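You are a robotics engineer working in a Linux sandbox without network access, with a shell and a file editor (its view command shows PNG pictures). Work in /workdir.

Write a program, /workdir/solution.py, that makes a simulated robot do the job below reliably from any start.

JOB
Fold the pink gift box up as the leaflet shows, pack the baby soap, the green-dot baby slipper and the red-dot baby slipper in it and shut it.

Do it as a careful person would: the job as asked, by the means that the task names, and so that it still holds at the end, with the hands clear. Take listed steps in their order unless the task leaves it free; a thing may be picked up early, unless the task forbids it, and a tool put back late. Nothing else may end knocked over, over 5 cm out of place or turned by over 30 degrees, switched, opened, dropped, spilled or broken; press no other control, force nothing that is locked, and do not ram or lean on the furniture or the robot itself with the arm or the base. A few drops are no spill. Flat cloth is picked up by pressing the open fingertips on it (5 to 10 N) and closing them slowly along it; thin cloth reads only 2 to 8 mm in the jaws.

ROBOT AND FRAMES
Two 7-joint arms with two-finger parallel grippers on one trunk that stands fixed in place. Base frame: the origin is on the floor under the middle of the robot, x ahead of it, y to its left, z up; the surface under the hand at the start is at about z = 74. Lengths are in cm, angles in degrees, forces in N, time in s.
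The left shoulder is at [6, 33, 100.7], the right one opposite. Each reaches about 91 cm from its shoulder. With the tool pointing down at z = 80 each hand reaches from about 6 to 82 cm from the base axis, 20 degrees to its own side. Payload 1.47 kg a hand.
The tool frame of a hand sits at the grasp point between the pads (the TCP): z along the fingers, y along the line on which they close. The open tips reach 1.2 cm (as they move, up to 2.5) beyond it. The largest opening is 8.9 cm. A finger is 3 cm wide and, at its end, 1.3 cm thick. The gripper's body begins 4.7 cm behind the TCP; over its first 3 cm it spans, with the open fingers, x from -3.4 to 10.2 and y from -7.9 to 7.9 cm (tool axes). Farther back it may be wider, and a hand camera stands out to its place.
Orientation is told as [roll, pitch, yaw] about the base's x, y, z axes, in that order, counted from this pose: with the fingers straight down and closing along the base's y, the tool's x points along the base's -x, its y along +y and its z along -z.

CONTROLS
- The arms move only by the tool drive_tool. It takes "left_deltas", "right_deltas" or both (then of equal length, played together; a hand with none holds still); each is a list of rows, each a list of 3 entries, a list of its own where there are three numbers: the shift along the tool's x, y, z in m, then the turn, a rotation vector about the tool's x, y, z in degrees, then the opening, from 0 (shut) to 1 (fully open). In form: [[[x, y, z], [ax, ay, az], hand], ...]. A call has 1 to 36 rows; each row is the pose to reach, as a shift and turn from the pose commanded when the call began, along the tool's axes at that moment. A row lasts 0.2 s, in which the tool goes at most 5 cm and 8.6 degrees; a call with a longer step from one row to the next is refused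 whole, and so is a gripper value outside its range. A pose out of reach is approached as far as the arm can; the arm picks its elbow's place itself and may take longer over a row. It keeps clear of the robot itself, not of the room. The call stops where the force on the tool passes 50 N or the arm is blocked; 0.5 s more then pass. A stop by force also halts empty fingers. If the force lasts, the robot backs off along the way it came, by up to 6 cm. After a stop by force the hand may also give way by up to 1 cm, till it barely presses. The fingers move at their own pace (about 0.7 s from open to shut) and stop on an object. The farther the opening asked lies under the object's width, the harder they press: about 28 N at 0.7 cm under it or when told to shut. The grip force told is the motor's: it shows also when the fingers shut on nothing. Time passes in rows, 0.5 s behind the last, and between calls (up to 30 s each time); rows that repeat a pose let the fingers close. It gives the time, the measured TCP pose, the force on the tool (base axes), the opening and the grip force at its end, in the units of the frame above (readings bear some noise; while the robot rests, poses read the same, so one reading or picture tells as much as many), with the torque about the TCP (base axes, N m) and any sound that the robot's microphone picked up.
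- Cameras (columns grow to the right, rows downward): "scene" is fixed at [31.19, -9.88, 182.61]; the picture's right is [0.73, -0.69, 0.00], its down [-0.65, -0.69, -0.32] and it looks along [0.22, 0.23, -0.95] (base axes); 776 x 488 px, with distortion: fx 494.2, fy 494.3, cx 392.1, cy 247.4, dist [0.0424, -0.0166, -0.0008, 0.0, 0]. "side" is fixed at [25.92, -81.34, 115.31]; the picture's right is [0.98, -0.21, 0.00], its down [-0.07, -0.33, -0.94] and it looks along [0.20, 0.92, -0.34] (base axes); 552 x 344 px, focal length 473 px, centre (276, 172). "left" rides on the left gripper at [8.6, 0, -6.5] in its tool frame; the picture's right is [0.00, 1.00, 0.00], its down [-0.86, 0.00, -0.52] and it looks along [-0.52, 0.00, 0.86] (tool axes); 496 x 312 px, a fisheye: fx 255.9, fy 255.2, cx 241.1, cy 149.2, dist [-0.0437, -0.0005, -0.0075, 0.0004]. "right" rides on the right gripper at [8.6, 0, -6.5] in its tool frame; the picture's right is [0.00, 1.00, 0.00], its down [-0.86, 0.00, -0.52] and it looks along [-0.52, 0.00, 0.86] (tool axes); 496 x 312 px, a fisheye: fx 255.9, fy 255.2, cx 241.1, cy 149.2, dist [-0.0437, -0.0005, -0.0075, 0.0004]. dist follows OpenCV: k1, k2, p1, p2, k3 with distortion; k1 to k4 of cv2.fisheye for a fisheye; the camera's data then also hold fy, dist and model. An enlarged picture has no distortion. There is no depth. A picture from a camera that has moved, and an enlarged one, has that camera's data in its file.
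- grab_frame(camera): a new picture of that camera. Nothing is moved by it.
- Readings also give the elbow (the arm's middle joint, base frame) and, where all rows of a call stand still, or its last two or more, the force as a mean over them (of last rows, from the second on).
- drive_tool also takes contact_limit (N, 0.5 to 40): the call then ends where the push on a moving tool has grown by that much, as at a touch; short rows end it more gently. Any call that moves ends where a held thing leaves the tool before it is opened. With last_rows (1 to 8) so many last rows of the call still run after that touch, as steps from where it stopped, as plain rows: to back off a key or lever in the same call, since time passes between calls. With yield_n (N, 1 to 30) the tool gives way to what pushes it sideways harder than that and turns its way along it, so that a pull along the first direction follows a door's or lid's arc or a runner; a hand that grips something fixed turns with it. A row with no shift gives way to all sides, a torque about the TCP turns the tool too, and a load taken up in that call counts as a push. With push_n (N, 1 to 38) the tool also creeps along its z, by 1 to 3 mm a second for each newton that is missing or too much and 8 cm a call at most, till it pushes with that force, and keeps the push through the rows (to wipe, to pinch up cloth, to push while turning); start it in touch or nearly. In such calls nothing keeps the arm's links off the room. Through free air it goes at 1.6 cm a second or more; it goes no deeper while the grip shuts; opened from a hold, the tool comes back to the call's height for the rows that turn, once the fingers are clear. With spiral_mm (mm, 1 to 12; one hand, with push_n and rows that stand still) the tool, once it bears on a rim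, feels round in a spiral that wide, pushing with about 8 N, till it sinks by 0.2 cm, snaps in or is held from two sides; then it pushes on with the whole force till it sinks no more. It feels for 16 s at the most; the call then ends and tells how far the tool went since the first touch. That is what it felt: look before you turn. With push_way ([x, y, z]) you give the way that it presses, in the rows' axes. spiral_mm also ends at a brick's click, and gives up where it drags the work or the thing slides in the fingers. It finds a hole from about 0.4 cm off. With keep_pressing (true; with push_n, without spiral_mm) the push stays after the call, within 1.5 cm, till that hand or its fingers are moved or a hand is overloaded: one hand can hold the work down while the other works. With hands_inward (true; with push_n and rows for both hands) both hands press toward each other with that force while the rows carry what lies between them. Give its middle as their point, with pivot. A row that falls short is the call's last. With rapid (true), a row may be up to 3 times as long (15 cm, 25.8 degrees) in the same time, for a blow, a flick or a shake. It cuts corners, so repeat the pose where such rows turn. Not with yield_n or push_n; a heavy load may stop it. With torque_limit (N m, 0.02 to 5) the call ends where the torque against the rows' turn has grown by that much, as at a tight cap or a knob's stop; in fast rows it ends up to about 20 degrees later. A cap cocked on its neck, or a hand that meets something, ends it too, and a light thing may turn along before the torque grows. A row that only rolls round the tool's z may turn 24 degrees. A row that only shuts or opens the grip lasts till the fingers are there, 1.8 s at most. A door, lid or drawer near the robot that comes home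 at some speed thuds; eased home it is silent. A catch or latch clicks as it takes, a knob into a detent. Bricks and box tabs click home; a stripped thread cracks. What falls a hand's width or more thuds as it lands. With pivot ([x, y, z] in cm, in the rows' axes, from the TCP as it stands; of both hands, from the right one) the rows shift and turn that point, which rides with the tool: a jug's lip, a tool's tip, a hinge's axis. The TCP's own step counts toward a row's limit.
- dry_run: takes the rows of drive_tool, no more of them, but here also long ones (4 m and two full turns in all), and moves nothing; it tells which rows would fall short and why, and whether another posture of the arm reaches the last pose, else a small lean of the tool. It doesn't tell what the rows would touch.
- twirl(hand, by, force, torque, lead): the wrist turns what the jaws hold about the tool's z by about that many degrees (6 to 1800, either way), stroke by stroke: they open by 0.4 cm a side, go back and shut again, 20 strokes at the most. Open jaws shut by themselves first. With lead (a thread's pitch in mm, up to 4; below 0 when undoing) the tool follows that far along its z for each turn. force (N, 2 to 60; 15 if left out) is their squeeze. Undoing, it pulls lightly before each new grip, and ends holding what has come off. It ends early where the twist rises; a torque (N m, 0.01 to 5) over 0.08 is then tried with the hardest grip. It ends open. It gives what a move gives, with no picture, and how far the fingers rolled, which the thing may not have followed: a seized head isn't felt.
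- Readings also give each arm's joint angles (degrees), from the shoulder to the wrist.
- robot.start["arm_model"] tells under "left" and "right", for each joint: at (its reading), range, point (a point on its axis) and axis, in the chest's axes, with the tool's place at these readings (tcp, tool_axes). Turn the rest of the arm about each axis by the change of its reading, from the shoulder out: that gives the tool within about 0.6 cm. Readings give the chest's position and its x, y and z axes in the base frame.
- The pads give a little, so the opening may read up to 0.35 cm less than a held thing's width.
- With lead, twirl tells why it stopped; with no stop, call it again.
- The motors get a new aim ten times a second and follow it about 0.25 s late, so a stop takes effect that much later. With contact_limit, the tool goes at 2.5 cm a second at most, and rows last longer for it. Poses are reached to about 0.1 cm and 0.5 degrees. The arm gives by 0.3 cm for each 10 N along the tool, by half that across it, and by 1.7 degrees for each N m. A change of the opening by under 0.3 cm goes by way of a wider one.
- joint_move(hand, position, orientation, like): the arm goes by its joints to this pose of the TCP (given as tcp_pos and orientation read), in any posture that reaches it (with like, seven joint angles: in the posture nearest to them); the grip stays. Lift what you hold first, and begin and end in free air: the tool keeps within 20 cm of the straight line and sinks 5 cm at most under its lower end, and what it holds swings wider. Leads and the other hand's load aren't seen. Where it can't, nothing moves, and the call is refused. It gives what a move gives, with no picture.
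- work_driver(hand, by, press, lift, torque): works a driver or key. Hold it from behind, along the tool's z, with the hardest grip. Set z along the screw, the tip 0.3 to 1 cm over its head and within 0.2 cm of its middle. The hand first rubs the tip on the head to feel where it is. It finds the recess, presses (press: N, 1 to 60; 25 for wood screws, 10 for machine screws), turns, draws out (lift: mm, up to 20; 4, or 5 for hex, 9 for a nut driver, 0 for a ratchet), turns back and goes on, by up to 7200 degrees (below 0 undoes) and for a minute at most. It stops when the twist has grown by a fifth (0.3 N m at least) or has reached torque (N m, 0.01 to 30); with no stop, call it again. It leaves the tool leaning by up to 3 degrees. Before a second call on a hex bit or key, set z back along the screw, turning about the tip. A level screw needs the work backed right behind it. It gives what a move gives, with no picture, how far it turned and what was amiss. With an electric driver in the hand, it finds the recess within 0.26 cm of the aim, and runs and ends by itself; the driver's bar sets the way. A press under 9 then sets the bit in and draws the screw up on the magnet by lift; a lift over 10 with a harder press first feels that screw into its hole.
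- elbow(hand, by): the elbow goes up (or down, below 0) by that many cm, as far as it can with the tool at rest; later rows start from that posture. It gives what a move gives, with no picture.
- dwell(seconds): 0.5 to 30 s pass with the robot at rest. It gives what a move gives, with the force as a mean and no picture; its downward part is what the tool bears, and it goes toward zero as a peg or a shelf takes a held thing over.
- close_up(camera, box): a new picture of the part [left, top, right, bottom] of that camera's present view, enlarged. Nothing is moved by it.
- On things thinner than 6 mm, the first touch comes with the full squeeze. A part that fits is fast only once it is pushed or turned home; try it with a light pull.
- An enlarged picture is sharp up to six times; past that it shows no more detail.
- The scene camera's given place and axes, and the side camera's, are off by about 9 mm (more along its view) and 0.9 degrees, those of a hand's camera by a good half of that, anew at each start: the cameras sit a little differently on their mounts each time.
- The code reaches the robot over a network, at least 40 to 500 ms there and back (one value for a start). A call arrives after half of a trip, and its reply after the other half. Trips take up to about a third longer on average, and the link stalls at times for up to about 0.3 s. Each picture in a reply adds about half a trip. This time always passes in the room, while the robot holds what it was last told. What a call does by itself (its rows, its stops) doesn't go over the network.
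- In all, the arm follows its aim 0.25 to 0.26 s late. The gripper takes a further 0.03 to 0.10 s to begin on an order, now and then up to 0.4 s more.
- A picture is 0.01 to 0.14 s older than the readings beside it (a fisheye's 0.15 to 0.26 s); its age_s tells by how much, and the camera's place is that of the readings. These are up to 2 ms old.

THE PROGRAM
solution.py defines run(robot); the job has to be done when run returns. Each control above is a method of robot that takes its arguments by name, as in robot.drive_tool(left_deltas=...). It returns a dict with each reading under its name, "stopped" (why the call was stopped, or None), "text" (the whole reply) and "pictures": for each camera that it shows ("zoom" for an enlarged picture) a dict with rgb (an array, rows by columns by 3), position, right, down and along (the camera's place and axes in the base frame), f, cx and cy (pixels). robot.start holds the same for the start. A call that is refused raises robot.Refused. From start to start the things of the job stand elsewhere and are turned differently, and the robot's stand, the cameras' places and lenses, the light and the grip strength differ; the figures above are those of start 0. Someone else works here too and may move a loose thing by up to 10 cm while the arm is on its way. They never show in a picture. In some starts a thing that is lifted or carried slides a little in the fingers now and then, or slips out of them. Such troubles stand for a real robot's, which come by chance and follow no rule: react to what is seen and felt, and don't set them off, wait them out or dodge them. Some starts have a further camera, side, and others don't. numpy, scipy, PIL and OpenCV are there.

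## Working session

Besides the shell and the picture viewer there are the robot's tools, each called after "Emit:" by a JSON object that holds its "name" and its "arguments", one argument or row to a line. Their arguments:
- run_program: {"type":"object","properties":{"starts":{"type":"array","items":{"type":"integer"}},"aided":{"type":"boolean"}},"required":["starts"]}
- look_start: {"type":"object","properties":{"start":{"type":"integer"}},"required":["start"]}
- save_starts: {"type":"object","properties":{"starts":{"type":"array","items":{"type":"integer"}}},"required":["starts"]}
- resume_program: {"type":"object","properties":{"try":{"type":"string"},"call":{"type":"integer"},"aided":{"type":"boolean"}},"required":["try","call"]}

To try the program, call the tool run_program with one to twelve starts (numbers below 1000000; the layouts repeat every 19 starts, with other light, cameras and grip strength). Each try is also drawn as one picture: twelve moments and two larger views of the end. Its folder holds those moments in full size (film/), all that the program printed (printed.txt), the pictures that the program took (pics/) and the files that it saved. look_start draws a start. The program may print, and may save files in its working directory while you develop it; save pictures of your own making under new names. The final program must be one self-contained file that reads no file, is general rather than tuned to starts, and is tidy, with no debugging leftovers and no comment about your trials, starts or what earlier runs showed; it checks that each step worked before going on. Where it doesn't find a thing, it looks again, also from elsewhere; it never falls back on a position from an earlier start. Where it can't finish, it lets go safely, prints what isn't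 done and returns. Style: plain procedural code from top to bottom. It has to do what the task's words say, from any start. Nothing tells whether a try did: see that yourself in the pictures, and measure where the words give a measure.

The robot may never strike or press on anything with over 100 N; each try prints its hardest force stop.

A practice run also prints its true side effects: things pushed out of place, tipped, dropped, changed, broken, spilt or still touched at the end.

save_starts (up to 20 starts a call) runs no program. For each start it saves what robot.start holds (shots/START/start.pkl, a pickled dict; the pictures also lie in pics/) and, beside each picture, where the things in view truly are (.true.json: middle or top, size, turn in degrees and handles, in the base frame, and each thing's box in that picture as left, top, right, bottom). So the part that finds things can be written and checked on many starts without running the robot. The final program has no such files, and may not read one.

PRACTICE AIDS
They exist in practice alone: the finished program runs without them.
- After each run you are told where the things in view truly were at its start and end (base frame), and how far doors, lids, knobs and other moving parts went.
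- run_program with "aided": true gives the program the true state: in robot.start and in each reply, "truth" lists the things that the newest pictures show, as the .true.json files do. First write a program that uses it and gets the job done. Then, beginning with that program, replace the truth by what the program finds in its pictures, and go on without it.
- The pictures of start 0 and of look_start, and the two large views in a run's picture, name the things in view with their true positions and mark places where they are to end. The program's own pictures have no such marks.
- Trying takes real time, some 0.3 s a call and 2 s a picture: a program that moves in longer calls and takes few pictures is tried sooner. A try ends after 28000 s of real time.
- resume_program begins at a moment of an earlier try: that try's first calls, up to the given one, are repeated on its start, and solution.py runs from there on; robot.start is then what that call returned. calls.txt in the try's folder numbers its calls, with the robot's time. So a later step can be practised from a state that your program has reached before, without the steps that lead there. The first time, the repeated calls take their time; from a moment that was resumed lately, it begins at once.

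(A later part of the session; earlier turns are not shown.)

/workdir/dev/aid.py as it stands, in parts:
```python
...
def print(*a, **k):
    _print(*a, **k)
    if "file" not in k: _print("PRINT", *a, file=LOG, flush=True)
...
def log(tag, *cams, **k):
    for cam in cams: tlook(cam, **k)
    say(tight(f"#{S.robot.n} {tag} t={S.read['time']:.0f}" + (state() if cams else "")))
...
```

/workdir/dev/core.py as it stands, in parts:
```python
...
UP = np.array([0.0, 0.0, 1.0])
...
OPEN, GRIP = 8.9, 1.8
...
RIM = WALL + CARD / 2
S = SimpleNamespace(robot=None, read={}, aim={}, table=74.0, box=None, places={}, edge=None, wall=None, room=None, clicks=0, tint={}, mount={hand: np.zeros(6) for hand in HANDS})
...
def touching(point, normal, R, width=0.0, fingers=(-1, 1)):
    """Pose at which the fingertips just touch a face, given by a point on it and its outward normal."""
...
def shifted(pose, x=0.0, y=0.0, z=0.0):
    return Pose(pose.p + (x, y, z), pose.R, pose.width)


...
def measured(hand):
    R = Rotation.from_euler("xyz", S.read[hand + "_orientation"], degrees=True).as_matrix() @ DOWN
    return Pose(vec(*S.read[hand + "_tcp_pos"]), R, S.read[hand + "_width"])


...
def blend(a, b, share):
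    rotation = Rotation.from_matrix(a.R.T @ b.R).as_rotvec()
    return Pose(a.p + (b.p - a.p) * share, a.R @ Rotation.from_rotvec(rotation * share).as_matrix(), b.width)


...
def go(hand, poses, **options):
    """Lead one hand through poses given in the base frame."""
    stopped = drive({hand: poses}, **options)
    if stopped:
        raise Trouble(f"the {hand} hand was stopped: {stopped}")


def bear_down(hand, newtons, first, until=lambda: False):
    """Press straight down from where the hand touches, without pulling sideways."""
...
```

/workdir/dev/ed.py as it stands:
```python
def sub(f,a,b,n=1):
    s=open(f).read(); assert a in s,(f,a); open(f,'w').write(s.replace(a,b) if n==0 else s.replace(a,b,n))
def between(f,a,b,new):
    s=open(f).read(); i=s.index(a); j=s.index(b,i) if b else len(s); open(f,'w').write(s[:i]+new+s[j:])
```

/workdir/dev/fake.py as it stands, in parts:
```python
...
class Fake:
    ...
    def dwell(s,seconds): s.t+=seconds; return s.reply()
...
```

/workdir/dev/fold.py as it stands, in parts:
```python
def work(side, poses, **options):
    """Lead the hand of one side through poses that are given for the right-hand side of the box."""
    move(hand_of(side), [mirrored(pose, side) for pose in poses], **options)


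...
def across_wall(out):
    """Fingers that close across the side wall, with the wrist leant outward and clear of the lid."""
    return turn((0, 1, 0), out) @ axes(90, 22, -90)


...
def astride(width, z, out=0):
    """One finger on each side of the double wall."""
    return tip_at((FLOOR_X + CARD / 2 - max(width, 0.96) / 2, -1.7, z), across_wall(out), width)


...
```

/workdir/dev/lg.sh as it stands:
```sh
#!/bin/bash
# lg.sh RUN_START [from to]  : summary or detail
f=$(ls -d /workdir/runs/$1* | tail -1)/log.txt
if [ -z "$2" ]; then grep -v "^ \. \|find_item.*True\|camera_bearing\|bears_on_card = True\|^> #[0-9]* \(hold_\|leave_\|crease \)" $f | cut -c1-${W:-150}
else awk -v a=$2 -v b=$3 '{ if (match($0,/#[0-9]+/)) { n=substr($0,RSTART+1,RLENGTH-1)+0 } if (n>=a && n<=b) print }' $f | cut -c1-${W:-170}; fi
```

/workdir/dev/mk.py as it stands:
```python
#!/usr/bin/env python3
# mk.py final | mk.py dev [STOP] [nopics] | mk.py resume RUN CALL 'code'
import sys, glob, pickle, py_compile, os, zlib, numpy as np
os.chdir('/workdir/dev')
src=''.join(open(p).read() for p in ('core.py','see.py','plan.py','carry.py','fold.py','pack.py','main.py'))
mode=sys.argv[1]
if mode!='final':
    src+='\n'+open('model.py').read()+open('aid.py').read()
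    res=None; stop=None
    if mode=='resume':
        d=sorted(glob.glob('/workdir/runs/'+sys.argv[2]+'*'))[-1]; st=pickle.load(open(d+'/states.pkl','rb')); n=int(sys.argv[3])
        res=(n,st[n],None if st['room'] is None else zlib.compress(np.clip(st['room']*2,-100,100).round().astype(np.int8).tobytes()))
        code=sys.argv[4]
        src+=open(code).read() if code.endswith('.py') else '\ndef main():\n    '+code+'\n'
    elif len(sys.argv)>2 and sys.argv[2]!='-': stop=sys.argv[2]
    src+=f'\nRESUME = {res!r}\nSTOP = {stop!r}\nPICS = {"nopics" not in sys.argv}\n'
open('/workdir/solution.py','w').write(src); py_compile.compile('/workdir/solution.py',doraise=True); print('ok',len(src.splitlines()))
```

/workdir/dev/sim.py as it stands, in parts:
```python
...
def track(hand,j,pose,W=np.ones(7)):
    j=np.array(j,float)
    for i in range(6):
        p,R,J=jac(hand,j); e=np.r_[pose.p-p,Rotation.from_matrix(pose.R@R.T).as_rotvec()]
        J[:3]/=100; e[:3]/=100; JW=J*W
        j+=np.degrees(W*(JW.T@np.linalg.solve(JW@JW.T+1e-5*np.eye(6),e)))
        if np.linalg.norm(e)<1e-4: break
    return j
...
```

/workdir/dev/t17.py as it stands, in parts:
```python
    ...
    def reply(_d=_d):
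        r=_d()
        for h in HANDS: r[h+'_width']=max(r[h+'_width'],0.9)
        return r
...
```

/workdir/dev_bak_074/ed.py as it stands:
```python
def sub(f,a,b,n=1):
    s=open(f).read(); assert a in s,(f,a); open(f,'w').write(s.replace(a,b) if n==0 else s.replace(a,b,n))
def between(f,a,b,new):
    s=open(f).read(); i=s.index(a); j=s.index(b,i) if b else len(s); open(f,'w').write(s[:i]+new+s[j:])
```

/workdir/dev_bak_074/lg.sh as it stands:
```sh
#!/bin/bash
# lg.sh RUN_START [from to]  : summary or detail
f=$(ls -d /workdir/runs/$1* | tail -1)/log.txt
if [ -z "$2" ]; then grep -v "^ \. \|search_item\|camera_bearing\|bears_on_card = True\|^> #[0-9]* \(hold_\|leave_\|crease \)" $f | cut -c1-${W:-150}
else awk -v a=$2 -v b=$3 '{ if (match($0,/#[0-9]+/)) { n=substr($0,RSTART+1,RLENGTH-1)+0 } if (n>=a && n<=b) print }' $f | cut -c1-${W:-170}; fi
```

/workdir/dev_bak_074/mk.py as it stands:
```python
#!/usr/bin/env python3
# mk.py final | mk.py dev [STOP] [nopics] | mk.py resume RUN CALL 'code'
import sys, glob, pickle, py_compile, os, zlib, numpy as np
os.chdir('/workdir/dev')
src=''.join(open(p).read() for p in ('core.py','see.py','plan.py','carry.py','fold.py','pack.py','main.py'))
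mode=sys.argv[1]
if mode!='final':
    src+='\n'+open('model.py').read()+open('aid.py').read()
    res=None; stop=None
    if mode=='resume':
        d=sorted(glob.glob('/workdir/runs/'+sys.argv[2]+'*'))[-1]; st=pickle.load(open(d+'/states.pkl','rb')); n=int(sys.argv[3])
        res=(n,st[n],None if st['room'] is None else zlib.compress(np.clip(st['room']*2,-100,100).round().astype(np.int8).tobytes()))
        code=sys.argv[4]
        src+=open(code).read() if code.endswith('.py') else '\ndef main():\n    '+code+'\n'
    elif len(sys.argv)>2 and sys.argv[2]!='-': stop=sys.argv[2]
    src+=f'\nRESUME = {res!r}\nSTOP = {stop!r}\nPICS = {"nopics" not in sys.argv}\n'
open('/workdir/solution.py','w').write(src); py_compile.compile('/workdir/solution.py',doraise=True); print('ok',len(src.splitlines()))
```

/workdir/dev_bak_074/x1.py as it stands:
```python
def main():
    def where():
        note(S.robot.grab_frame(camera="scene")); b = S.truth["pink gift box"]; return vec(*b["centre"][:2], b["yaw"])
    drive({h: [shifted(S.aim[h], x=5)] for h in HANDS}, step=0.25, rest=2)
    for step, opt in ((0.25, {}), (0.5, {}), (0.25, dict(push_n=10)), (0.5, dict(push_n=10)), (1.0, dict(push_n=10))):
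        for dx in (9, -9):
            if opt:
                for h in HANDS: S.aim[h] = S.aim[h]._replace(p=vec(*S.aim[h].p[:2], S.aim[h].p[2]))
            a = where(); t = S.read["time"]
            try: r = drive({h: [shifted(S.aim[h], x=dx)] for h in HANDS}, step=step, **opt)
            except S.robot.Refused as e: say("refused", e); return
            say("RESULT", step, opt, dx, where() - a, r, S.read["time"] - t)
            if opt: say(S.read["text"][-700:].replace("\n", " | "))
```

```bash
cd /workdir/dev; W=220 ./lg.sh 079_start136 226 250; echo; W=220 ./lg.sh 079_start151 224 245; echo; W=220 ./lg.sh 079_start151 204 216; python3 t24.py | tail -30
```

```text
 . #226 drive t=547 R[21.98 -2.03 16.97] F[0.1 -0.3 -0.2] w0.0 j[21 -7 0 133 18 50 70]
> #226 roll_side 1
 . #227 joint t=549 R[24.36 -2.22 14.91] F[-0.1 -0.2 0.5] w0.0 j[27 -20 -2 158 20 15 11]
 . #228 drive t=550 R[21.98 -2.35 6.7 ] F[-0.6 0.2 -0.5] w0.0 j[54 0 -17 152 71 0 -30]
 . #229 drive t=553 R[14.89 -2.23 9.26] F[1.2 0.2 1.2] w7.14 j[43 1 -9 147 -27 9 61]
 . #230 drive t=557 R[9.37 -1.44 3.81] F[-1. 0.9 1.7] w4.82 j[56 16 -16 135 -34 11 75]
 . #231 drive t=559 R[8.28 -1.73 2.5 ] F[0.7 -0.9 0.2] w5.38 j[60 20 -16 131 -35 17 78]
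 . #232 drive t=561 R[8.65 -1.69 2.36] F[0.1 0.2 0.6] w4.45 j[59 20 -16 131 -35 17 77]
  !! #232 stopped stopped in row 3 (right hand): the held thing left the tool; the commanded pose is now the measured one
 . #233 drive t=564 R[10.45 -1.66 1.72] F[-0.6 0.3 0. ] w0.93 j[59 19 -18 134 -37 15 78]
 . #234 drive t=566 R[10.34 -1.53 1.69] F[4.6 -5.9 19.3] w0.93 j[59 19 -19 134 -38 14 78]
 . #235 drive t=568 R[10.35 -1.52 1.66] F[1.1 1.1 20.4] w0.93 j[60 19 -20 134 -39 14 80]
 . #236 drive t=569 R[10.33 -1.5 1.25] F[2.6 -1.1 25.1] w0.93 j[61 20 -20 134 -40 13 81]
 . #237 drive t=570 R[10.34 -1.49 0.83] F[0.4 -0.5 25. ] w0.94 j[61 21 -21 134 -41 12 82]
 . #238 drive t=572 R[10.33 -1.49 0.79] F[2. -0.8 33.8] w0.94 j[61 21 -21 134 -41 11 82]
 . #239 drive t=574 R[10.37 -1.45 0.77] F[0.8 -0.7 4. ] w1.76 j[61 21 -21 134 -41 11 82]
 . #240 drive t=576 R[10.27 -1.67 8.5 ] F[0.1 0. 0.4] w0.0 j[58 9 -15 133 -32 25 71]
 . #241 drive t=577 R[10.11 -1.65 7.35] F[-1.2 -0.2 2.4] w0.0 j[58 10 -15 134 -33 23 72]
 . #242 drive t=579 R[9.76 -1.64 7.22] F[-1.1 -2.8 15. ] w0.0 j[57 11 -15 134 -33 22 72]
 . #243 drive t=580 R[9.62 -1.64 7.17] F[-1.7 -2. 17.3] w0.0 j[58 11 -15 134 -33 22 72]
 . #244 drive t=581 R[9.42 -1.61 7.1 ] F[-2.4 1. 18.7] w0.0 j[58 11 -15 134 -34 21 73]
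 . #245 drive t=582 R[9.33 -1.63 7.07] F[-1.7 -0.4 20.7] w0.0 j[58 11 -15 133 -33 21 73]
 . #246 drive t=584 R[9.24 -1.64 7.03] F[1.7 -2.4 28.8] w0.0 j[58 12 -15 133 -34 21 74]
 . #247 drive t=585 R[9.11 -1.64 6.98] F[-0.5 -1.3 33. ] w0.0 j[58 12 -15 134 -34 21 74]
 . #248 drive t=587 R[22.88 -1.17 10.02] F[0.2 1.2 -0.4] w0.0 j[46 4 -20 131 2 46 25]
 . #249 drive t=588 R[24.21 -2.11 16.59] F[0.2 0.6 -0.7] w0.0 j[45 -6 -20 129 -2 56 27]
 . #250 joint t=590 R[21.96 -2.01 17.04] F[0.1 -0.1 -0.3] w0.0 j[24 -8 -2 133 18 50 70]

#224 roll_side t=543 box[-0. -0.3 0.2] 0/0 back=90 front=86 Lbear=87 Lfear=82 Louter=46 Ltop=2 Rbear=90 Rfear=90 Rinner=92 Router=90 Rtop=88
> #224 hold_lid 1
 . #225 drive t=547 R[8.7 7.75 14.96] F[-0.2 -0.1 -0.4] w8.91 j[21 20 0 114 69 50 61]
 . #226 drive t=550 R[7.65 5.98 14.11] F[-0.6 -0. 0. ] w0.28 j[22 18 1 117 70 49 61]
 . #227 drive t=552 R[7.66 6.05 14.04] F[0.6 -0.4 2.3] w0.28 j[22 18 1 117 70 49 60]
> #227 leave_lid -1
 . #228 drive t=555 L[-17.1 1.97 21.94] F[0.3 -0.1 1.2] w4.94 j[-14 2 -3 123 48 80 53]
 . #229 drive t=556 L[-17.8 -2.02 19.85] F[0.6 -0.8 -0.3] w4.94 j[-15 -3 -4 132 48 78 49]
 . #230 joint t=558 L[-22.01 -1.95 17.15] F[0. 0.3 -0.7] w4.94 j[-6 -12 0 136 18 59 44]
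 . #231 drive t=559 L[-21.97 -1.98 17.01] F[0.1 -0.1 -0.1] w0.0 j[-6 -12 0 136 18 59 44]
> #231 roll_side -1
 . #232 joint t=562 L[-24.3 -2.17 14.95] F[0.3 0.1 0.4] w0.0 j[-32 -26 22 155 50 40 -44]
 . #233 drive t=564 L[-21.78 -2.09 6.53] F[0.3 -0. -0.8] w0.0 j[-23 -9 24 157 70 21 -59]
 . #234 drive t=567 L[-14.88 -2.17 9.24] F[-0.4 -0.6 0.2] w7.17 j[-21 -15 40 159 55 13 -29]
 . #235 drive t=572 L[-9.34 -1.35 3.79] F[1.4 0.3 2.3] w4.83 j[-71 -25 104 150 81 14 -38]
 . #236 drive t=575 L[-8.37 -1.72 2.95] F[-1.1 -0.9 2.8] w6.82 j[-71 -32 109 149 78 15 -30]
 . #237 drive t=579 L[-9.75 -1.72 2.36] F[10. 0.2 10.6] w6.12 j[-74 -30 111 149 84 13 -38]
PRINT Stopped, as an inner wall did not roll over. Not done: fold the box; pack the baby soap; pack the green-dot baby slipper; pack the red-dot baby slipper; shut the box.
 . #238 drive t=583 L[-10.63 -1.97 13.33] F[0.3 0.5 0.2] w7.08 j[-44 -42 70 152 56 36 -18]
 . #239 drive t=585 R[7.52 6.02 14.02] F[-0. -0.1 0.2] w1.27 j[22 18 1 117 71 49 60]

 . #204 drive t=501 R[21.98 -1.97 16.95] F[0. -0. -0.] w0.0 j[22 -7 -1 133 18 50 70]
> #204 roll_side 1
 . #205 joint t=504 R[24.36 -2.18 14.88] F[0.2 -0.2 -0.6] w0.0 j[28 -19 -3 158 20 15 10]
 . #206 drive t=506 R[21.88 -2.36 6.46] F[0.1 -0.1 -0.3] w0.0 j[56 1 -19 151 74 0 -33]
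 . #207 drive t=509 R[14.87 -2.24 9.2 ] F[1.8 0.4 0.5] w7.14 j[44 1 -10 147 -26 9 61]
 . #208 drive t=513 R[9.37 -1.37 3.76] F[-0.8 0.2 3. ] w4.79 j[57 16 -18 136 -34 10 75]
 . #209 drive t=516 R[8.33 -1.72 2.64] F[-0.8 -0.3 1.2] w5.48 j[60 20 -17 131 -34 17 77]
 . #210 drive t=520 R[10.44 -1.62 1.87] F[0.6 -0.8 5.9] w0.97 j[60 19 -20 134 -37 14 78]
 . #211 drive t=522 R[10.44 -1.61 1.84] F[6.1 -4.8 21.7] w0.97 j[60 19 -20 134 -37 14 78]
 . #212 drive t=524 R[10.43 -1.59 1.77] F[3.4 -0.7 27.1] w0.97 j[61 19 -20 134 -38 14 78]
 . #213 drive t=526 R[10.43 -1.59 1.69] F[2.7 -3. 32.2] w0.97 j[62 19 -21 134 -39 13 80]
  !! #213 heard click, click
 . #214 drive t=528 R[10.47 -1.62 1.43] F[-0.1 -0. 0. ] w1.73 j[62 20 -22 134 -40 12 80]
 . #215 drive t=531 R[10.25 -1.75 8.67] F[-0.3 -0.2 0.1] w0.0 j[59 8 -16 134 -31 25 70]
 . #216 drive t=532 R[10.27 -1.75 7.09] F[0.1 -0. 0. ] w0.0 j[59 11 -16 134 -32 23 72]
11 49 [-63 -35  43 120  23  87 153] [ 42.  36. 107.] start 44.0 direct 44.0 | same 46.1 46.1 | up 47.6 47.6
11 125 [-67 -40  50 122  30  87 154] [ 43.  32. 105.] start 40.0 direct 40.7 | same 42.9 42.9 | up 45.7 45.7
11 144 [-51 -18  31 125  10  71 155] [ 44.  44. 101.] start 52.5 direct 52.5 | same 53.6 53.6 | up 54.0 54.0
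12 12 [  24  -23   -6  129   -3   74 -161] [ 40.  23. 103.] start 48.5 direct 48.5 | same 48.5 42.6 | up 48.4 47.2
12 50 [  39  -17  -15  121   -4   76 -154] [ 43.  18. 105.] start 48.1 direct 48.1 | same 48.1 44.7 | up 48.0 46.1
12 107 [  25  -24   -7  128   -3   75 -161] [ 40.  23. 104.] start 48.6 direct 48.6 | same 48.6 42.7 | up 48.4 47.2
12 126 [  26  -26   -9  123   -4   83 -161] [ 39.  24. 108.] start 49.5 direct 49.5 | same 49.5 43.4 | up 49.3 47.2
13 13 [  40  -14  -28  124   -7   68 -164] [ 47.  26. 100.] start 48.8 direct 48.8 | same 48.8 45.6 | up 48.7 45.6
13 51 [  39  -16  -15  123   -4   73 -154] [ 43.  18. 103.] start 47.8 direct 47.8 | same 47.8 44.9 | up 47.8 46.0
13 108 [  39  -15  -14  122   -4   72 -153] [ 43.  17. 103.] start 47.4 direct 47.4 | same 47.4 45.1 | up 47.3 45.7
14 14 [  30  -15  -13  128   -4   67 -161] [44. 22. 99.] start 47.6 direct 47.6 | same 47.6 45.0 | up 47.5 45.9
14 52 [  38  -19  -15  120   -5   78 -155] [ 42.  19. 106.] start 48.8 direct 48.8 | same 48.8 43.7 | up 48.7 46.5
14 128 [  24  -22   -5  126   -2   76 -160] [ 41.  22. 104.] start 48.0 direct 48.0 | same 48.0 42.2 | up 47.9 47.0
14 147 [  22  -28   -7  129   -3   79 -163] [ 39.  25. 105.] start 49.3 direct 49.3 | same 49.3 40.7 | up 49.1 47.4
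15 15 [  51  -16  -24  119   -7   76 -151] [ 43.  17. 105.] start 48.7 direct 48.7 | same 48.7 45.1 | up 48.6 45.8
15 53 [  -6    6   19  106   -2   69 -166] [55. 22. 99.] start 44.4 direct 44.4 | same 44.4 44.7 | up 44.4 44.6
15 110 [  26  -17   -4  120   -1   77 -157] [ 42.  19. 105.] start 46.9 direct 46.9 | same 46.9 44.3 | up 46.8 46.3
15 148 [  28  -25   -9  127   -4   78 -160] [ 40.  23. 105.] start 49.3 direct 49.3 | same 49.3 42.9 | up 49.2 47.2
16 16 [  25  -24   -7  126   -3   78 -161] [ 40.  23. 105.] start 48.8 direct 48.8 | same 48.8 42.9 | up 48.7 47.2
16 54 [  22  -28   -7  128   -3   80 -164] [ 39.  25. 106.] start 49.3 direct 49.3 | same 49.3 40.7 | up 49.1 47.4
16 130 [  25  -25   -8  129   -4   77 -161] [ 40.  24. 104.] start 49.2 direct 49.2 | same 49.2 43.1 | up 49.0 47.2
17 17 [  62  -41  -36  128  -23   87 -145] [ 38.  27. 106.] start 59.4 direct 59.4 | same 59.4 40.7 | up 59.3 47.4
17 36 [  35  -32  -17  126   -9   85 -159] [ 38.  27. 108.] start 52.6 direct 52.6 | same 52.6 40.7 | up 52.4 47.3
17 55 [-73 -26  50 116  20  82 151] [ 46.  40. 106.] start 48.5 direct 48.5 | same 50.9 50.9 | up 51.2 51.2
17 112 [-32  -9  18 121   3  68 165] [ 48.  43. 100.] start 52.8 direct 52.8 | same 53.2 53.2 | up 53.1 53.1
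17 150 [-57 -39  37 124  22  89 153] [ 39.  35. 108.] start 43.0 direct 43.2 | same 44.8 44.8 | up 46.8 46.8
18 18 [-53 -26  41 119  17  82 162] [ 44.  34. 107.] start 43.8 direct 43.8 | same 45.1 45.1 | up 46.2 46.2
18 56 [  49  -29  -38  124  -18   79 -162] [ 43.  32. 105.] start 54.9 direct 54.9 | same 54.9 42.9 | up 54.8 45.7
18 132 [-59 -38  42 128  24  83 154] [ 41.  34. 104.] start 42.7 direct 42.7 | same 45.0 45.0 | up 46.6 46.6
18 151 [-66 -30  45 119  21  84 153] [ 44.  38. 107.] start 46.4 direct 46.4 | same 48.4 48.4 | up 49.5 49.5
```

```bash
cd /workdir/runs/; ls 079_start136 079_start136/film 079_start136/pics | head -80; cat 079_start136/printed.txt; cat /workdir/dev/show.py
```

```text
079_start136:
calls.txt
film
film.png
log.txt
pics
printed.txt
solution.py
states.pkl
views.pkl

079_start136/film:
00_0s.png
01_24s.png
02_58s.png
03_94s.png
04_124s.png
05_171s.png
06_211s.png
07_264s.png
08_330s.png
09_413s.png
10_486s.png
11_594s.png

079_start136/pics:
000_left.json
000_left.png
000_right.json
000_right.png
000_scene.json
000_scene.png
000_side.json
000_side.png
007_left.json
007_left.png
010_right.json
010_right.png
015_left.json
015_left.png
017_right.json
017_right.png
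022_left.json
022_left.png
024_right.json
024_right.png
028_left.json
028_left.png
033_left.json
033_left.png
050_left.json
050_left.png
052_right.json
052_right.png
059_left.json
059_left.png
061_right.json
061_right.png
075_left.json
075_left.png
077_right.json
077_right.png
083_left.json
083_left.png
085_right.json
085_right.png
098_left.json
098_left.png
100_right.json
100_right.png
106_left.json
106_left.png
108_right.json
108_right.png
122_left.json
122_left.png
124_right.json
124_right.png
135_right.json
135_right.png
Stopped, as the tabs of an inner wall did not click into their slots. Not done: fold the box; pack the baby soap; pack the green-dot baby slipper; pack the red-dot baby slipper; shut the box.
import sys,glob; sys.path.insert(0,'/workdir/dev')
from util import *
d=sorted(glob.glob('/workdir/runs/*'))[-1] if len(sys.argv)<2 or sys.argv[1]=='-' else sorted(glob.glob('/workdir/runs/'+sys.argv[1]+'*'))[-1]
pat=sys.argv[2] if len(sys.argv)>2 else 'zoom'
cols=int(sys.argv[3]) if len(sys.argv)>3 else 3
sc=float(sys.argv[4]) if len(sys.argv)>4 else 1.0
fs=[f for f in sorted(glob.glob(d+'/pics/*.png')) if any(p in f.split('/')[-1] for p in pat.split(',')) and not f.split('/')[-1].startswith('000')]
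if len(sys.argv)>5: fs=eval('fs['+sys.argv[5]+']')
ims=[]
for f in fs:
    i=np.array(Image.open(f).convert('RGB')).astype(float); i=(255*(i/max(np.percentile(i,99),1)).clip(0,1)**0.75).astype(np.uint8)
    i=cv2.resize(i,None,fx=sc,fy=sc,interpolation=cv2.INTER_AREA); cv2.putText(i,f.split('/')[-1][:-4],(3,14),0,0.45,(255,255,0),1); ims.append(i)
montage(ims,cols,'/workdir/v.png'); print(d,len(ims))
```

View /workdir/runs/079_start136/film/11_594s.png

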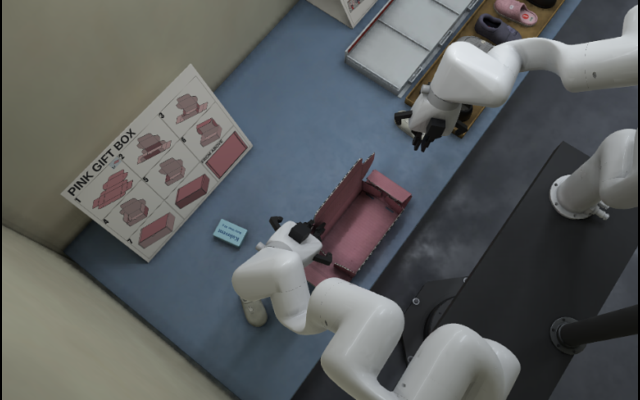

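```bash
cd /workdir/dev; cat t17.py | head -60; cat x1.py; cat fake.py | head -80
```

```text
# whole job in the kinematic stand-in, from real first surveys
from fake import *
import off,os
G=vars(off)
def load(run):
    f=f'/tmp/map_{run}.pkl'
    if not os.path.exists(f):
        V=run_views(run); views=[v.view for v in V[:6]]; T=V[5].truth
        S.box,q=fit(views,BLANK,'pink',tplace(T['pink gift box']),calibrate=True)
        for it in ITEMS: S.places[it.name]=fit(views,it.faces,it.colour,tplace(T[it.name],0 if it.dot else 90))[0]
        map_table(views); pickle.dump((S.box,S.places,S.edge,S.wall,S.room,{h:V[5].read[h+'_joint angles'] for h in HANDS}),open(f,'wb'))
    return pickle.load(open(f,'rb'))
runs=[a for a in sys.argv[1:] if a[0]=='0']; opt=dict(a.split('=') for a in sys.argv[1:] if '=' in a)
maps={r:load(r) for r in runs}
_ps=off.plan_stroke
def plan_stroke(way):
    r=_ps(way); w=r[0]; S.next=tuple(w[0]+0.8*(w[-1]-w[0])); print('     stroke',len(w),'/',len(way),w[0].round(),w[-1].round(),[a[:2].tolist() for a in r[1]]); return r
def survey(first=False):
    if getattr(S,'next',None): S.box=S.next; S.next=None
    for _ in zip(range(3),overviews(12)): pass
for run in runs:
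    install(G); S.box,S.places,S.edge,S.wall,S.room,J=maps[run]; S.next=None
    if 'shake' in opt:
        rng=np.random.default_rng(int(opt['shake']))
        for it in ITEMS:
            for k in range(200):
                p=S.places[it.name]; q=(p[0]+rng.uniform(-8,8),p[1]+rng.uniform(-8,8),rng.uniform(-180,180)); c=footprint(it.faces,q)
                if c.any() and S.room[c].min()>0 and GRID[c][:,0].min()>S.edge and not (c&grown(footprint(BLANK,S.box)|item_cells([o for o in ITEMS if o is not it]),1)).any(): S.places[it.name]=q; break
    G.update(survey=survey,plan_stroke=plan_stroke)
    _d=S.robot.reply
    def reply(_d=_d):
        r=_d()
        for h in HANDS: r[h+'_width']=max(r[h+'_width'],0.9)
        return r
    S.robot.reply=reply
    try:
        off.fold_box(); st=S.box; pl={k[:3]:np.round(v).astype(int).tolist() for k,v in S.places.items()}
        for it in ITEMS: off.pack(it)
        off.shut_box()
    except Trouble as e: print('TROUBLE',e)
    lid={}
    for r in S.robot.rec:
        if 'pack' in r[0] or 'look_into' in r[0] or 'put_in' in r[0]:
            for h in r[2]:
                p,R=arm_chain(h,r[3][h])[:2]
                for c,rad,nm in spheres(h,r[3][h])+[(p+R@vec(0,sg*4.5,0),1.6,'tip') for sg in (1,-1)]:
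                    q=turn(UP,-r[5][2])@(c-vec(*r[5][:2],74))
                    d=min(np.linalg.norm([max(abs(q[0])-a,0),q[1]-6.15,max(q[2]-b,0)]) for a,b in ((14.9,17.5),(9.25,23.7)))-rad
                    lid[r[0]]=min(lid.get(r[0],(99,'')),(d,h[0]+nm))
    o=report(S.robot.rec[30:]); M=float(opt.get('m',2.5))
    print(run,'wall',S.wall,'edge',S.edge,np.round(st,1),pl,'t',round(S.robot.t))
    for k,v in o.items():
        bad=[]
        if S.wall-v['left'][0]<M: bad.append(f"wall {S.wall-v['left'][0]:.1f} {v['left'][1]}")
        if v['arms'][0]<3: bad.append(f"arms {v['arms'][0]:.1f} {v['arms'][1]}")
        if v['lim'][0]<8: bad.append(f"lim {v['lim'][0]:.0f} {v['lim'][1]}")
        if v['j4'][0]<30: bad.append(f"j4 {v['j4'][0]:.0f} {v['j4'][1]}")
        if S.robot.fast.get(k,0)>22: bad.append(f'fast {S.robot.fast[k]:.0f}')
        if k in lid and lid[k][0]<2.0: bad.append(f'lid {lid[k][0]:.1f} {lid[k][1]}')
        if bad: print('    ',k[:50],'|',', '.join(bad))
PROFILE=(1.55,1.75,1.9,2.5)
def main():
    side=1; hand='right'; c0=S.clicks
    L=lambda t:log(t,'side',P=(9,0,4),half=8)
    work(side, [astride(width, np.interp(width, (1, 2.4, 3.6, 5.2), PROFILE)) for width in np.arange(5.2, 0, -0.4)] + [astride(0, PROFILE[0])], rest=4)
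    L('squeezed')
    bear_down(hand,38,1.0,lambda:S.clicks>c0); L('pushed')
# kinematic stand-in robot: follows the program's calls, logs clearances
from sim import *
import inspect, collections
LIM=np.array(S.model['left']['range'])
def segdist(a,b):
    return min((np.linalg.norm(c1-c2)-r1-r2,n1+'/'+n2) for c1,r1,n1 in a for c2,r2,n2 in b)
class Fake:
    class Refused(Exception): pass
    def __init__(s):
        s.start={'arm_model':S.model}; s.j={'left':vec(24,-24,-6,128,-3,76,-161),'right':vec(36,-7,-7,113,-1,74,-150)}; s.w={h:OPEN for h in HANDS}; s.t=0; s.fast={}; s.rec=[]; s.n=0
        S.read={'chest position':[0,0,100.7]}; S.robot=s
        s.cmd={h:Pose(*arm_chain(h,s.j[h])[:2],OPEN) for h in HANDS}
    def reply(s):
        r={'time':s.t,'stopped':None,'chest position':[0,0,100.7]}
        for h in HANDS:
            p,R=arm_chain(h,s.j[h])[:2]
            r.update({h+'_tcp_pos':p,h+'_orientation':Rotation.from_matrix(R@DOWN.T).as_euler('xyz',degrees=True),h+'_width':s.w[h],h+'_contact_force':(0,0,2),h+'_joint angles':s.j[h].copy()})
        return r
    def tag(s):
        names=[]; f=sys._getframe()
        while f: names.append(f.f_code.co_name); f=f.f_back
        names=[n for n in names if n not in ('tag','record','drive_tool','joint_move','drive','go','move','work','<module>','note','<listcomp>','<dictcomp>','<genexpr>','job','main','run','fold_box','shut_box')]
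        return '<'.join(names[:3])
    def record(s,tag,hands): s.rec.append((tag,s.n,hands,{h:s.j[h].copy() for h in HANDS},dict(S.places),S.box))
    def drive_tool(s,left_deltas=None,right_deltas=None,**k):
        s.n+=1; rows={h:d for h,d in (('left',left_deltas),('right',right_deltas)) if d}; tag=s.tag(); base=dict(s.cmd)
        for i in range(len(next(iter(rows.values())))):
            for h,d in rows.items():
                sh,rv,w=d[i]; p,R,_=base[h]; new=Pose(p+R@np.array(sh)*100,R@Rotation.from_rotvec(rv,degrees=True).as_matrix(),w*OPEN)
                assert np.linalg.norm(new.p-s.cmd[h].p)<5.01 and angle_between(new.R,s.cmd[h].R)<8.61
                s.cmd[h]=new; old=s.j[h]; s.j[h]=track(h,s.j[h],new); s.w[h]=w*OPEN
                if s.j[h][3]<25 or np.abs(s.j[h]-old).max()>200: print('  STRETCH',tag,h,new.p.round(),s.j[h].round()); s.j[h]=old
                s.fast[tag]=max(s.fast.get(tag,0),np.abs(s.j[h]-old).max())
            s.t+=0.2; s.record(tag,tuple(rows))
        s.t+=1
        return s.reply()
    def joint_move(s,hand,position,orientation,like):
        s.n+=1; tag=s.tag()+'*'; new=Pose(vec(*position),Rotation.from_euler('xyz',orientation,degrees=True).as_matrix()@DOWN,s.w[hand]); a=s.j[hand]; b=track(hand,like,new)
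        if np.linalg.norm(arm_chain(hand,b)[0]-new.p)>0.5: print('  UNREACH',tag,new.p)
        for u in np.linspace(0,1,12)[1:]: s.j[hand]=a+(b-a)*u; s.record(tag,(hand,))
        s.cmd[hand]=new; s.t+=3
        return s.reply()
    def dwell(s,seconds): s.t+=seconds; return s.reply()
def install(G):
    S.robot=Fake(); note(S.robot.reply()); S.aim=dict(S.robot.cmd); S.clicks=0
    def bear_down(hand,newtons,first,until=None): S.clicks+=2
    def look(hand): return None
    G.update(holds_card=lambda h:True,holds_item=lambda h:S.aim[h].width==GRIP,bears_on_card=lambda h,s:True,bear_down=bear_down,look=look,
             box_force=lambda h:vec(10 if h=='right' else -10,-20,0),fit=lambda v,f,c,place,*a,**k:(tuple(place),1.0),find_item=lambda v,i:True,lies_in_box=lambda v,i:True)
def report(rec,keys=('left','arms','lim','j6'),by=lambda r:r[0]):
    out=collections.OrderedDict()
    for r in rec:
        tag,n,hands,j,places,box=r; sp={h:spheres(h,j[h]) for h in HANDS}
        o=out.setdefault(by(r),dict(left=(0,''),arms=(99,''),lim=(99,''),j4=(999,''),low=(99,'')))
        if 'left' in hands: o['left']=max(o['left'],max((c[1]+rad,nm) for c,rad,nm in sp['left']))
        o['arms']=min(o['arms'],segdist(sp['left'],sp['right']))
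        for h in hands:
            m=np.minimum(j[h]-LIM[:,0],LIM[:,1]-j[h]); o['lim']=min(o['lim'],(m.min(),h[0]+str(m.argmin()+1))); o['j4']=min(o['j4'],(j[h][3],h[0]))
            o['low']=min(o['low'],min((c[2]-rad-74,h[0]+nm) for c,rad,nm in sp[h][:10]))
    return out
def show(out,cond=lambda o:True):
    for k,o in out.items():
        if cond(o): print(f"{k[:46]:46s}",' '.join(f"{a}={v[0]:.1f}:{v[1]}" for a,v in o.items()))
```

```bash
cd /workdir/dev; cat > x1.py <<'E'
def main():
    side=1; hand='right'; clicks=S.clicks+2
    L=lambda t:log(t,'side',P=(9,0,4),half=8)
    L('rolled')
    work(side, [astride(5.2, 3.4, 3), astride(5.4, 2.6)], step=0.5)
    L('astride')
    work(side, [astride(width, np.interp(width, (1, 2.4, 3.6, 5.2), (1.6, 1.72, 1.87, 2.5))) for width in np.arange(5.2, 0, -0.4)] + [astride(0, 1.6)], rest=4)
    L('squeezed')
    bear_down(hand, 36, 0.8, lambda: S.clicks >= clicks)
    L('pushed')
    eased = blend(S.aim[hand], measured(hand), 0.9)
    go(hand, [eased._replace(width=width) for width in (0, 1.8)], step=0.6, rest=4)
    L('eased')
    top = touching((10.25, -3.0, RIM + 0.27), UP, across_wall(0))
    work(side, [astride(0, z)._replace(width=3.5) for z in (2.2, 8.5)] + [shifted(top, z=1.6)], step=2, rest=2)
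    L('risen')
E
python3 mk.py resume 079_start136 230 x1.py
```

```text
ok 1420
```

Emit:
{"name": "resume_program", "arguments": {
  "try": "079_start136",
  "call": 230,
  "aided": true
}}

```text
start 136: the program ran to its end; ended at 570 s after 13 calls; force stops 0; side effects: gift lid is still touched; gift left dust is still touched; picture: runs/080_start136/film.png
truly, at the start (base frame, cm): pink gift box middle [51.9, -2.0, 74.1], turned 124.0 degrees; baby soap middle [72.6, 30.2, 75.2], turned 13.0 degrees; pink gift box inside top [51.6, -2.2, 74.3], turned 124.0 degrees; green-dot baby slipper middle [55.2, 37.7, 75.6], turned 163.0 degrees; red-dot baby slipper middle [52.5, -24.6, 75.6], turned 83.0 degrees; pink gift box right inner wall middle [40.3, 15.0, 74.1], turned to 0.0 degrees (shut 90.0, open 0.0); pink gift box back wall middle [44.3, -7.2, 74.1], turned to -0.0 degrees (shut 90.0, open 0.0); pink gift box lid middle [36.8, -12.3, 74.1], turned to -0.0 degrees (shut 90.0, open 0.0); pink gift box right wall top middle [42.1, 12.3, 74.1], turned to 0.0 degrees (shut 90.0, open 0.0); pink gift box left lid wing middle [43.5, -22.2, 74.1], turned to 0.0 degrees (shut 90.0, open 0.0); pink gift box left back ear middle [51.9, -18.0, 74.1], turned to 0.0 degrees (shut 90.0, open 0.0); pink gift box right front ear middle [51.9, 14.1, 74.1], turned to -0.0 degrees (shut 90.0, open 0.0); pink gift box right outer wall middle [44.0, 9.5, 74.1], turned to 0.0 degrees (shut 90.0, open 0.0); pink gift box tuck flap middle [29.7, -17.2, 74.1], turned to -0.0 degrees (shut 90.0, open 0.0); pink gift box left outer wall middle [59.7, -13.5, 74.1], turned to 0.0 degrees (shut 90.0, open 0.0); pink gift box left wall top middle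 [61.7, -16.3, 74.1], turned to 0.0 degrees (shut 90.0, open 0.0)
truly, at the end (base frame, cm): pink gift box middle [46.9, 9.4, 74.1], turned -90.0 degrees; baby soap middle [72.6, 30.2, 75.2], turned 13.0 degrees; pink gift box inside top [47.3, 9.4, 74.3], turned -90.0 degrees; green-dot baby slipper middle [56.3, 41.0, 75.6], turned -121.0 degrees; red-dot baby slipper middle [52.5, -24.6, 75.6], turned 83.0 degrees; pink gift box left lid wing middle [53.0, 21.4, 86.4], turned to 0.2 degrees (shut 90.0, open 0.0); pink gift box right wall top middle [46.9, -1.1, 80.3], turned to 79.1 degrees (shut 90.0, open 0.0); pink gift box right front ear middle [43.2, -1.1, 77.3], turned to 89.5 degrees (shut 90.0, open 0.0); pink gift box right inner wall middle [46.9, -0.7, 77.4], turned to 100.1 degrees (shut 90.0, open 0.0); pink gift box right outer wall middle [46.9, -1.4, 77.2], turned to 89.6 degrees (shut 90.0, open 0.0); pink gift box right lid wing middle [52.9, -2.5, 86.4], turned to 1.2 degrees (shut 90.0, open 0.0); pink gift box right back ear middle [50.3, -1.1, 77.1], turned to 89.6 degrees (shut 90.0, open 0.0); pink gift box lid middle [53.0, 9.4, 86.2], turned to 0.1 degrees (shut 90.0, open 0.0); pink gift box tuck flap middle [52.9, 9.4, 94.9], turned to 0.2 degrees (shut 90.0, open 0.0); pink gift box left back ear middle [50.3, 20.1, 77.1], turned to 86.6 degrees (shut 90.0, open 0.0); pink gift box left inner wall middle [46.9, 27.1, 81.2], turned to 1.3 degrees (shut 90.0, open 0.0)
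truly, parts that move: pink gift box right inner wall turns from 90 (shut) to 0 (open) degrees: 0 at the start, -0.5 to 109.3 on the way, 100.1 at the end; pink gift box back wall turns from 90 (shut) to 0 (open) degrees: -0 at the start, -0.1 to 146.7 on the way, 89.9 at the end; pink gift box lid turns from 90 (shut) to 0 (open) degrees: -0 at the start, -0 to 13.9 on the way, 0.1 at the end; pink gift box right wall top turns from 90 (shut) to 0 (open) degrees: 0 at the start, -0.8 to 80.2 on the way, 79.1 at the end; pink gift box left lid wing turns from 90 (shut) to 0 (open) degrees: 0 at the start, -0.2 to 0.5 on the way, 0.2 at the end; pink gift box left back ear turns from 90 (shut) to 0 (open) degrees: 0 at the start, -25 to 138.6 on the way, 86.6 at the end; pink gift box right front ear turns from 90 (shut) to 0 (open) degrees: -0 at the start, -18.6 to 143.1 on the way, 89.5 at the end; pink gift box right outer wall turns from 90 (shut) to 0 (open) degrees: 0 at the start, -2 to 90.4 on the way, 89.6 at the end
```

```bash
cd /workdir/dev; W=220 ./lg.sh 080_start136 0 999; python3 show.py 080 zoom 3 0.7
```

```text
#232 rolled t=555 box[0.1 -0.2 0.1] 0/0 back=90 front=84 Lbear=85 Lfear=82 Louter=46 Rbear=90 Rfear=90 Rinner=55 Router=90 Rtop=77
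 . #233 drive t=558 R[8.41 -1.81 2.51] F[2. -1.2 1.7] w5.55 j[60 20 -17 131 -35 17 78]
#234 astride t=558 box[0.2 -0.2 0.1] 0/0 back=90 front=84 Lbear=85 Lfear=82 Louter=46 Rbear=90 Rfear=90 Rinner=62 Router=89 Rtop=70
 . #235 drive t=562 R[10.51 -1.64 1.88] F[2.1 1.8 5.6] w0.94 j[60 19 -19 134 -37 15 78]
#236 squeezed t=562 box[-0. -0.1 0.1] 0/0 back=90 front=84 Lbear=87 Lfear=82 Louter=46 Rbear=90 Rfear=90 Rinner=109 Router=90 Rtop=71
 . #237 drive t=564 R[10.51 -1.63 1.88] F[6.1 -4. 19.8] w0.94 j[60 19 -19 134 -38 14 78]
 . #238 drive t=566 R[10.49 -1.56 1.66] F[4.7 -3.1 25.7] w0.94 j[61 19 -21 134 -40 13 80]
  !! #238 heard click, click
#239 pushed t=566 box[-0. -0.1 0.1] 0/0 back=90 front=84 Lbear=87 Lfear=82 Louter=46 Rbear=90 Rfear=90 Rinner=100 Router=90 Rtop=80
 . #240 drive t=568 R[10.49 -1.59 1.54] F[0.1 -0.1 0.2] w1.73 j[61 19 -20 134 -39 13 80]
#241 eased t=568 box[-0. -0.1 0.1] 0/0 back=90 front=84 Lbear=87 Lfear=82 Louter=46 Rbear=90 Rfear=90 Rinner=100 Router=90 Rtop=79
 . #242 drive t=570 R[10.38 -1.71 8.48] F[0.1 -0. 0.6] w0.01 j[58 8 -15 134 -31 25 70]
#243 risen t=570 box[0.1 -0.1 0.1] 0/0 back=90 front=84 Lbear=87 Lfear=82 Louter=46 Rbear=90 Rfear=90 Rinner=100 Router=90 Rtop=79
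/workdir/runs/080_start136 6
```

View /workdir/v.png

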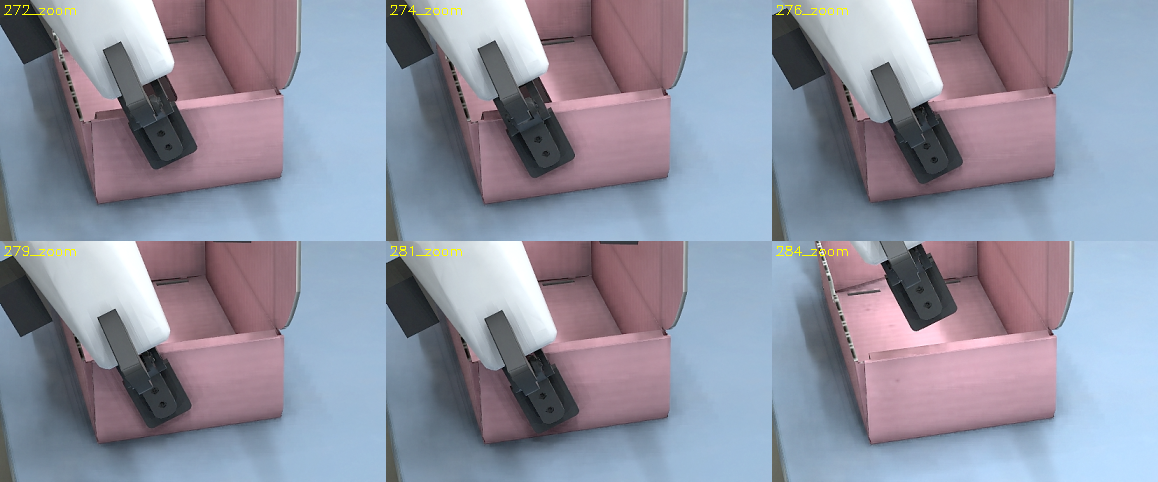

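```bash
cd /workdir/dev; python3 - <<'E'
from ed import *
sub('fake.py',"s.cmd[h]=new; old=s.j[h]; s.j[h]=track(h,s.j[h],new); s.w[h]=w*OPEN","""s.cmd[h]=new; old=s.j[h]; s.j[h]=track(h,s.j[h],new)
                if 1e-6<abs(s.w[h]-w*OPEN)<0.36: print('  SMALL',tag,h,round(s.w[h],2),round(w*OPEN,2))
                s.w[h]=w*OPEN""")
sub('fake.py',"    def dwell(s,seconds)","    def elbow(s,**k): return s.reply()\n    def dwell(s,seconds)")
E
time python3 t17.py 079_start133 2>&1 | cut -c1-200; cat off.py | head -30
```

```text
Traceback (most recent call last):
  File "/workdir/dev/t17.py", line 37, in <module>
    off.fold_box(); st=S.box; pl={k[:3]:np.round(v).astype(int).tolist() for k,v in S.places.items()}
    ~~~~~~~~~~~~^^
  File "fold", line 301, in fold_box
  File "core", line 226, in draw_elbow_in
KeyError: 'left_elbow'
import sys,time,pickle,glob
sys.path.insert(0,'/workdir/dev')
from util import montage, loadpic, Image
def log(*a,**k): pass
for f in ('core','see','plan','carry','fold','pack'): exec(compile(open(f'/workdir/dev/{f}.py').read(),f,'exec'))
np.set_printoptions(precision=2,suppress=True,linewidth=200)
def survey_data(path):
    D=pickle.load(open(path,'rb')); S.tint.clear(); S.mount={h:np.zeros(6) for h in HANDS}; V=[]
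    for tag,hand,pic,read in D['views']:
        S.read=read; V.append((tag,view_of(hand,pic),pic['rgb']))
    return D,V
def tplace(t,off=0): return vec(*t['centre'][:2],t['yaw']+off)
def derr(a,b,m=360): d=np.array(a)-b; d[2]=(d[2]+m/2)%m-m/2; return d
SURVEYS=sorted(glob.glob('/workdir/runs/*/survey.pkl'))
def run_views(run):
    K=pickle.load(open(sorted(glob.glob('/workdir/runs/'+run+'*'))[0]+'/views.pkl','rb')); S.tint.clear(); S.mount={h:np.zeros(6) for h in HANDS}; out=[]
    for n,hand,pic,read,truth,box,mount in K:
        S.read=read; out.append(SimpleNamespace(n=n,view=view_of(hand,pic),rgb=pic['rgb'],read=read,truth=truth,box=box,mount=mount,pic=pic,hand=hand))
    return out
real	0m5.497s
user	0m5.633s
sys	0m0.586s
```

```bash
cd /workdir/dev; python3 - <<'E'
from ed import *
sub('fake.py',"r={'time':s.t,'stopped':None,","r={'time':s.t,'stopped':None,'left_elbow':(0,30,130),")
E
time python3 t17.py 079_start133 2>&1 | cut -c1-200
```

```text
     stroke 25 / 37 [  57.    3. -174.] [  45.    4. -100.] [[-7.0, -2.0], [12.0, 19.0]]
     stroke 25 / 25 [  47.    4. -115.] [ 38.   5. -86.] [[-20.7, 2.5], [20.7, 2.5]]
  SMALL roll_side right 5.2 5.4
  SMALL roll_side right 5.4 5.2
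  SMALL roll_side left 5.2 5.4
  SMALL roll_side left 5.4 5.2
079_start133 wall 54.0 edge 30.0 [ 47.    4.5 -90. ] {'bab': [55, 38, 227], 'gre': [42, 38, 90], 'red': [37, -28, 60]} t 822
     crease<fold_ears | fast 23
     raise_side | fast 28
     roll_side | fast 34
     glide<look_into_box | lid -0.5 rcam
     lower_lid | lim 4 l7
real	0m54.551s
user	0m53.745s
sys	0m0.455s
```

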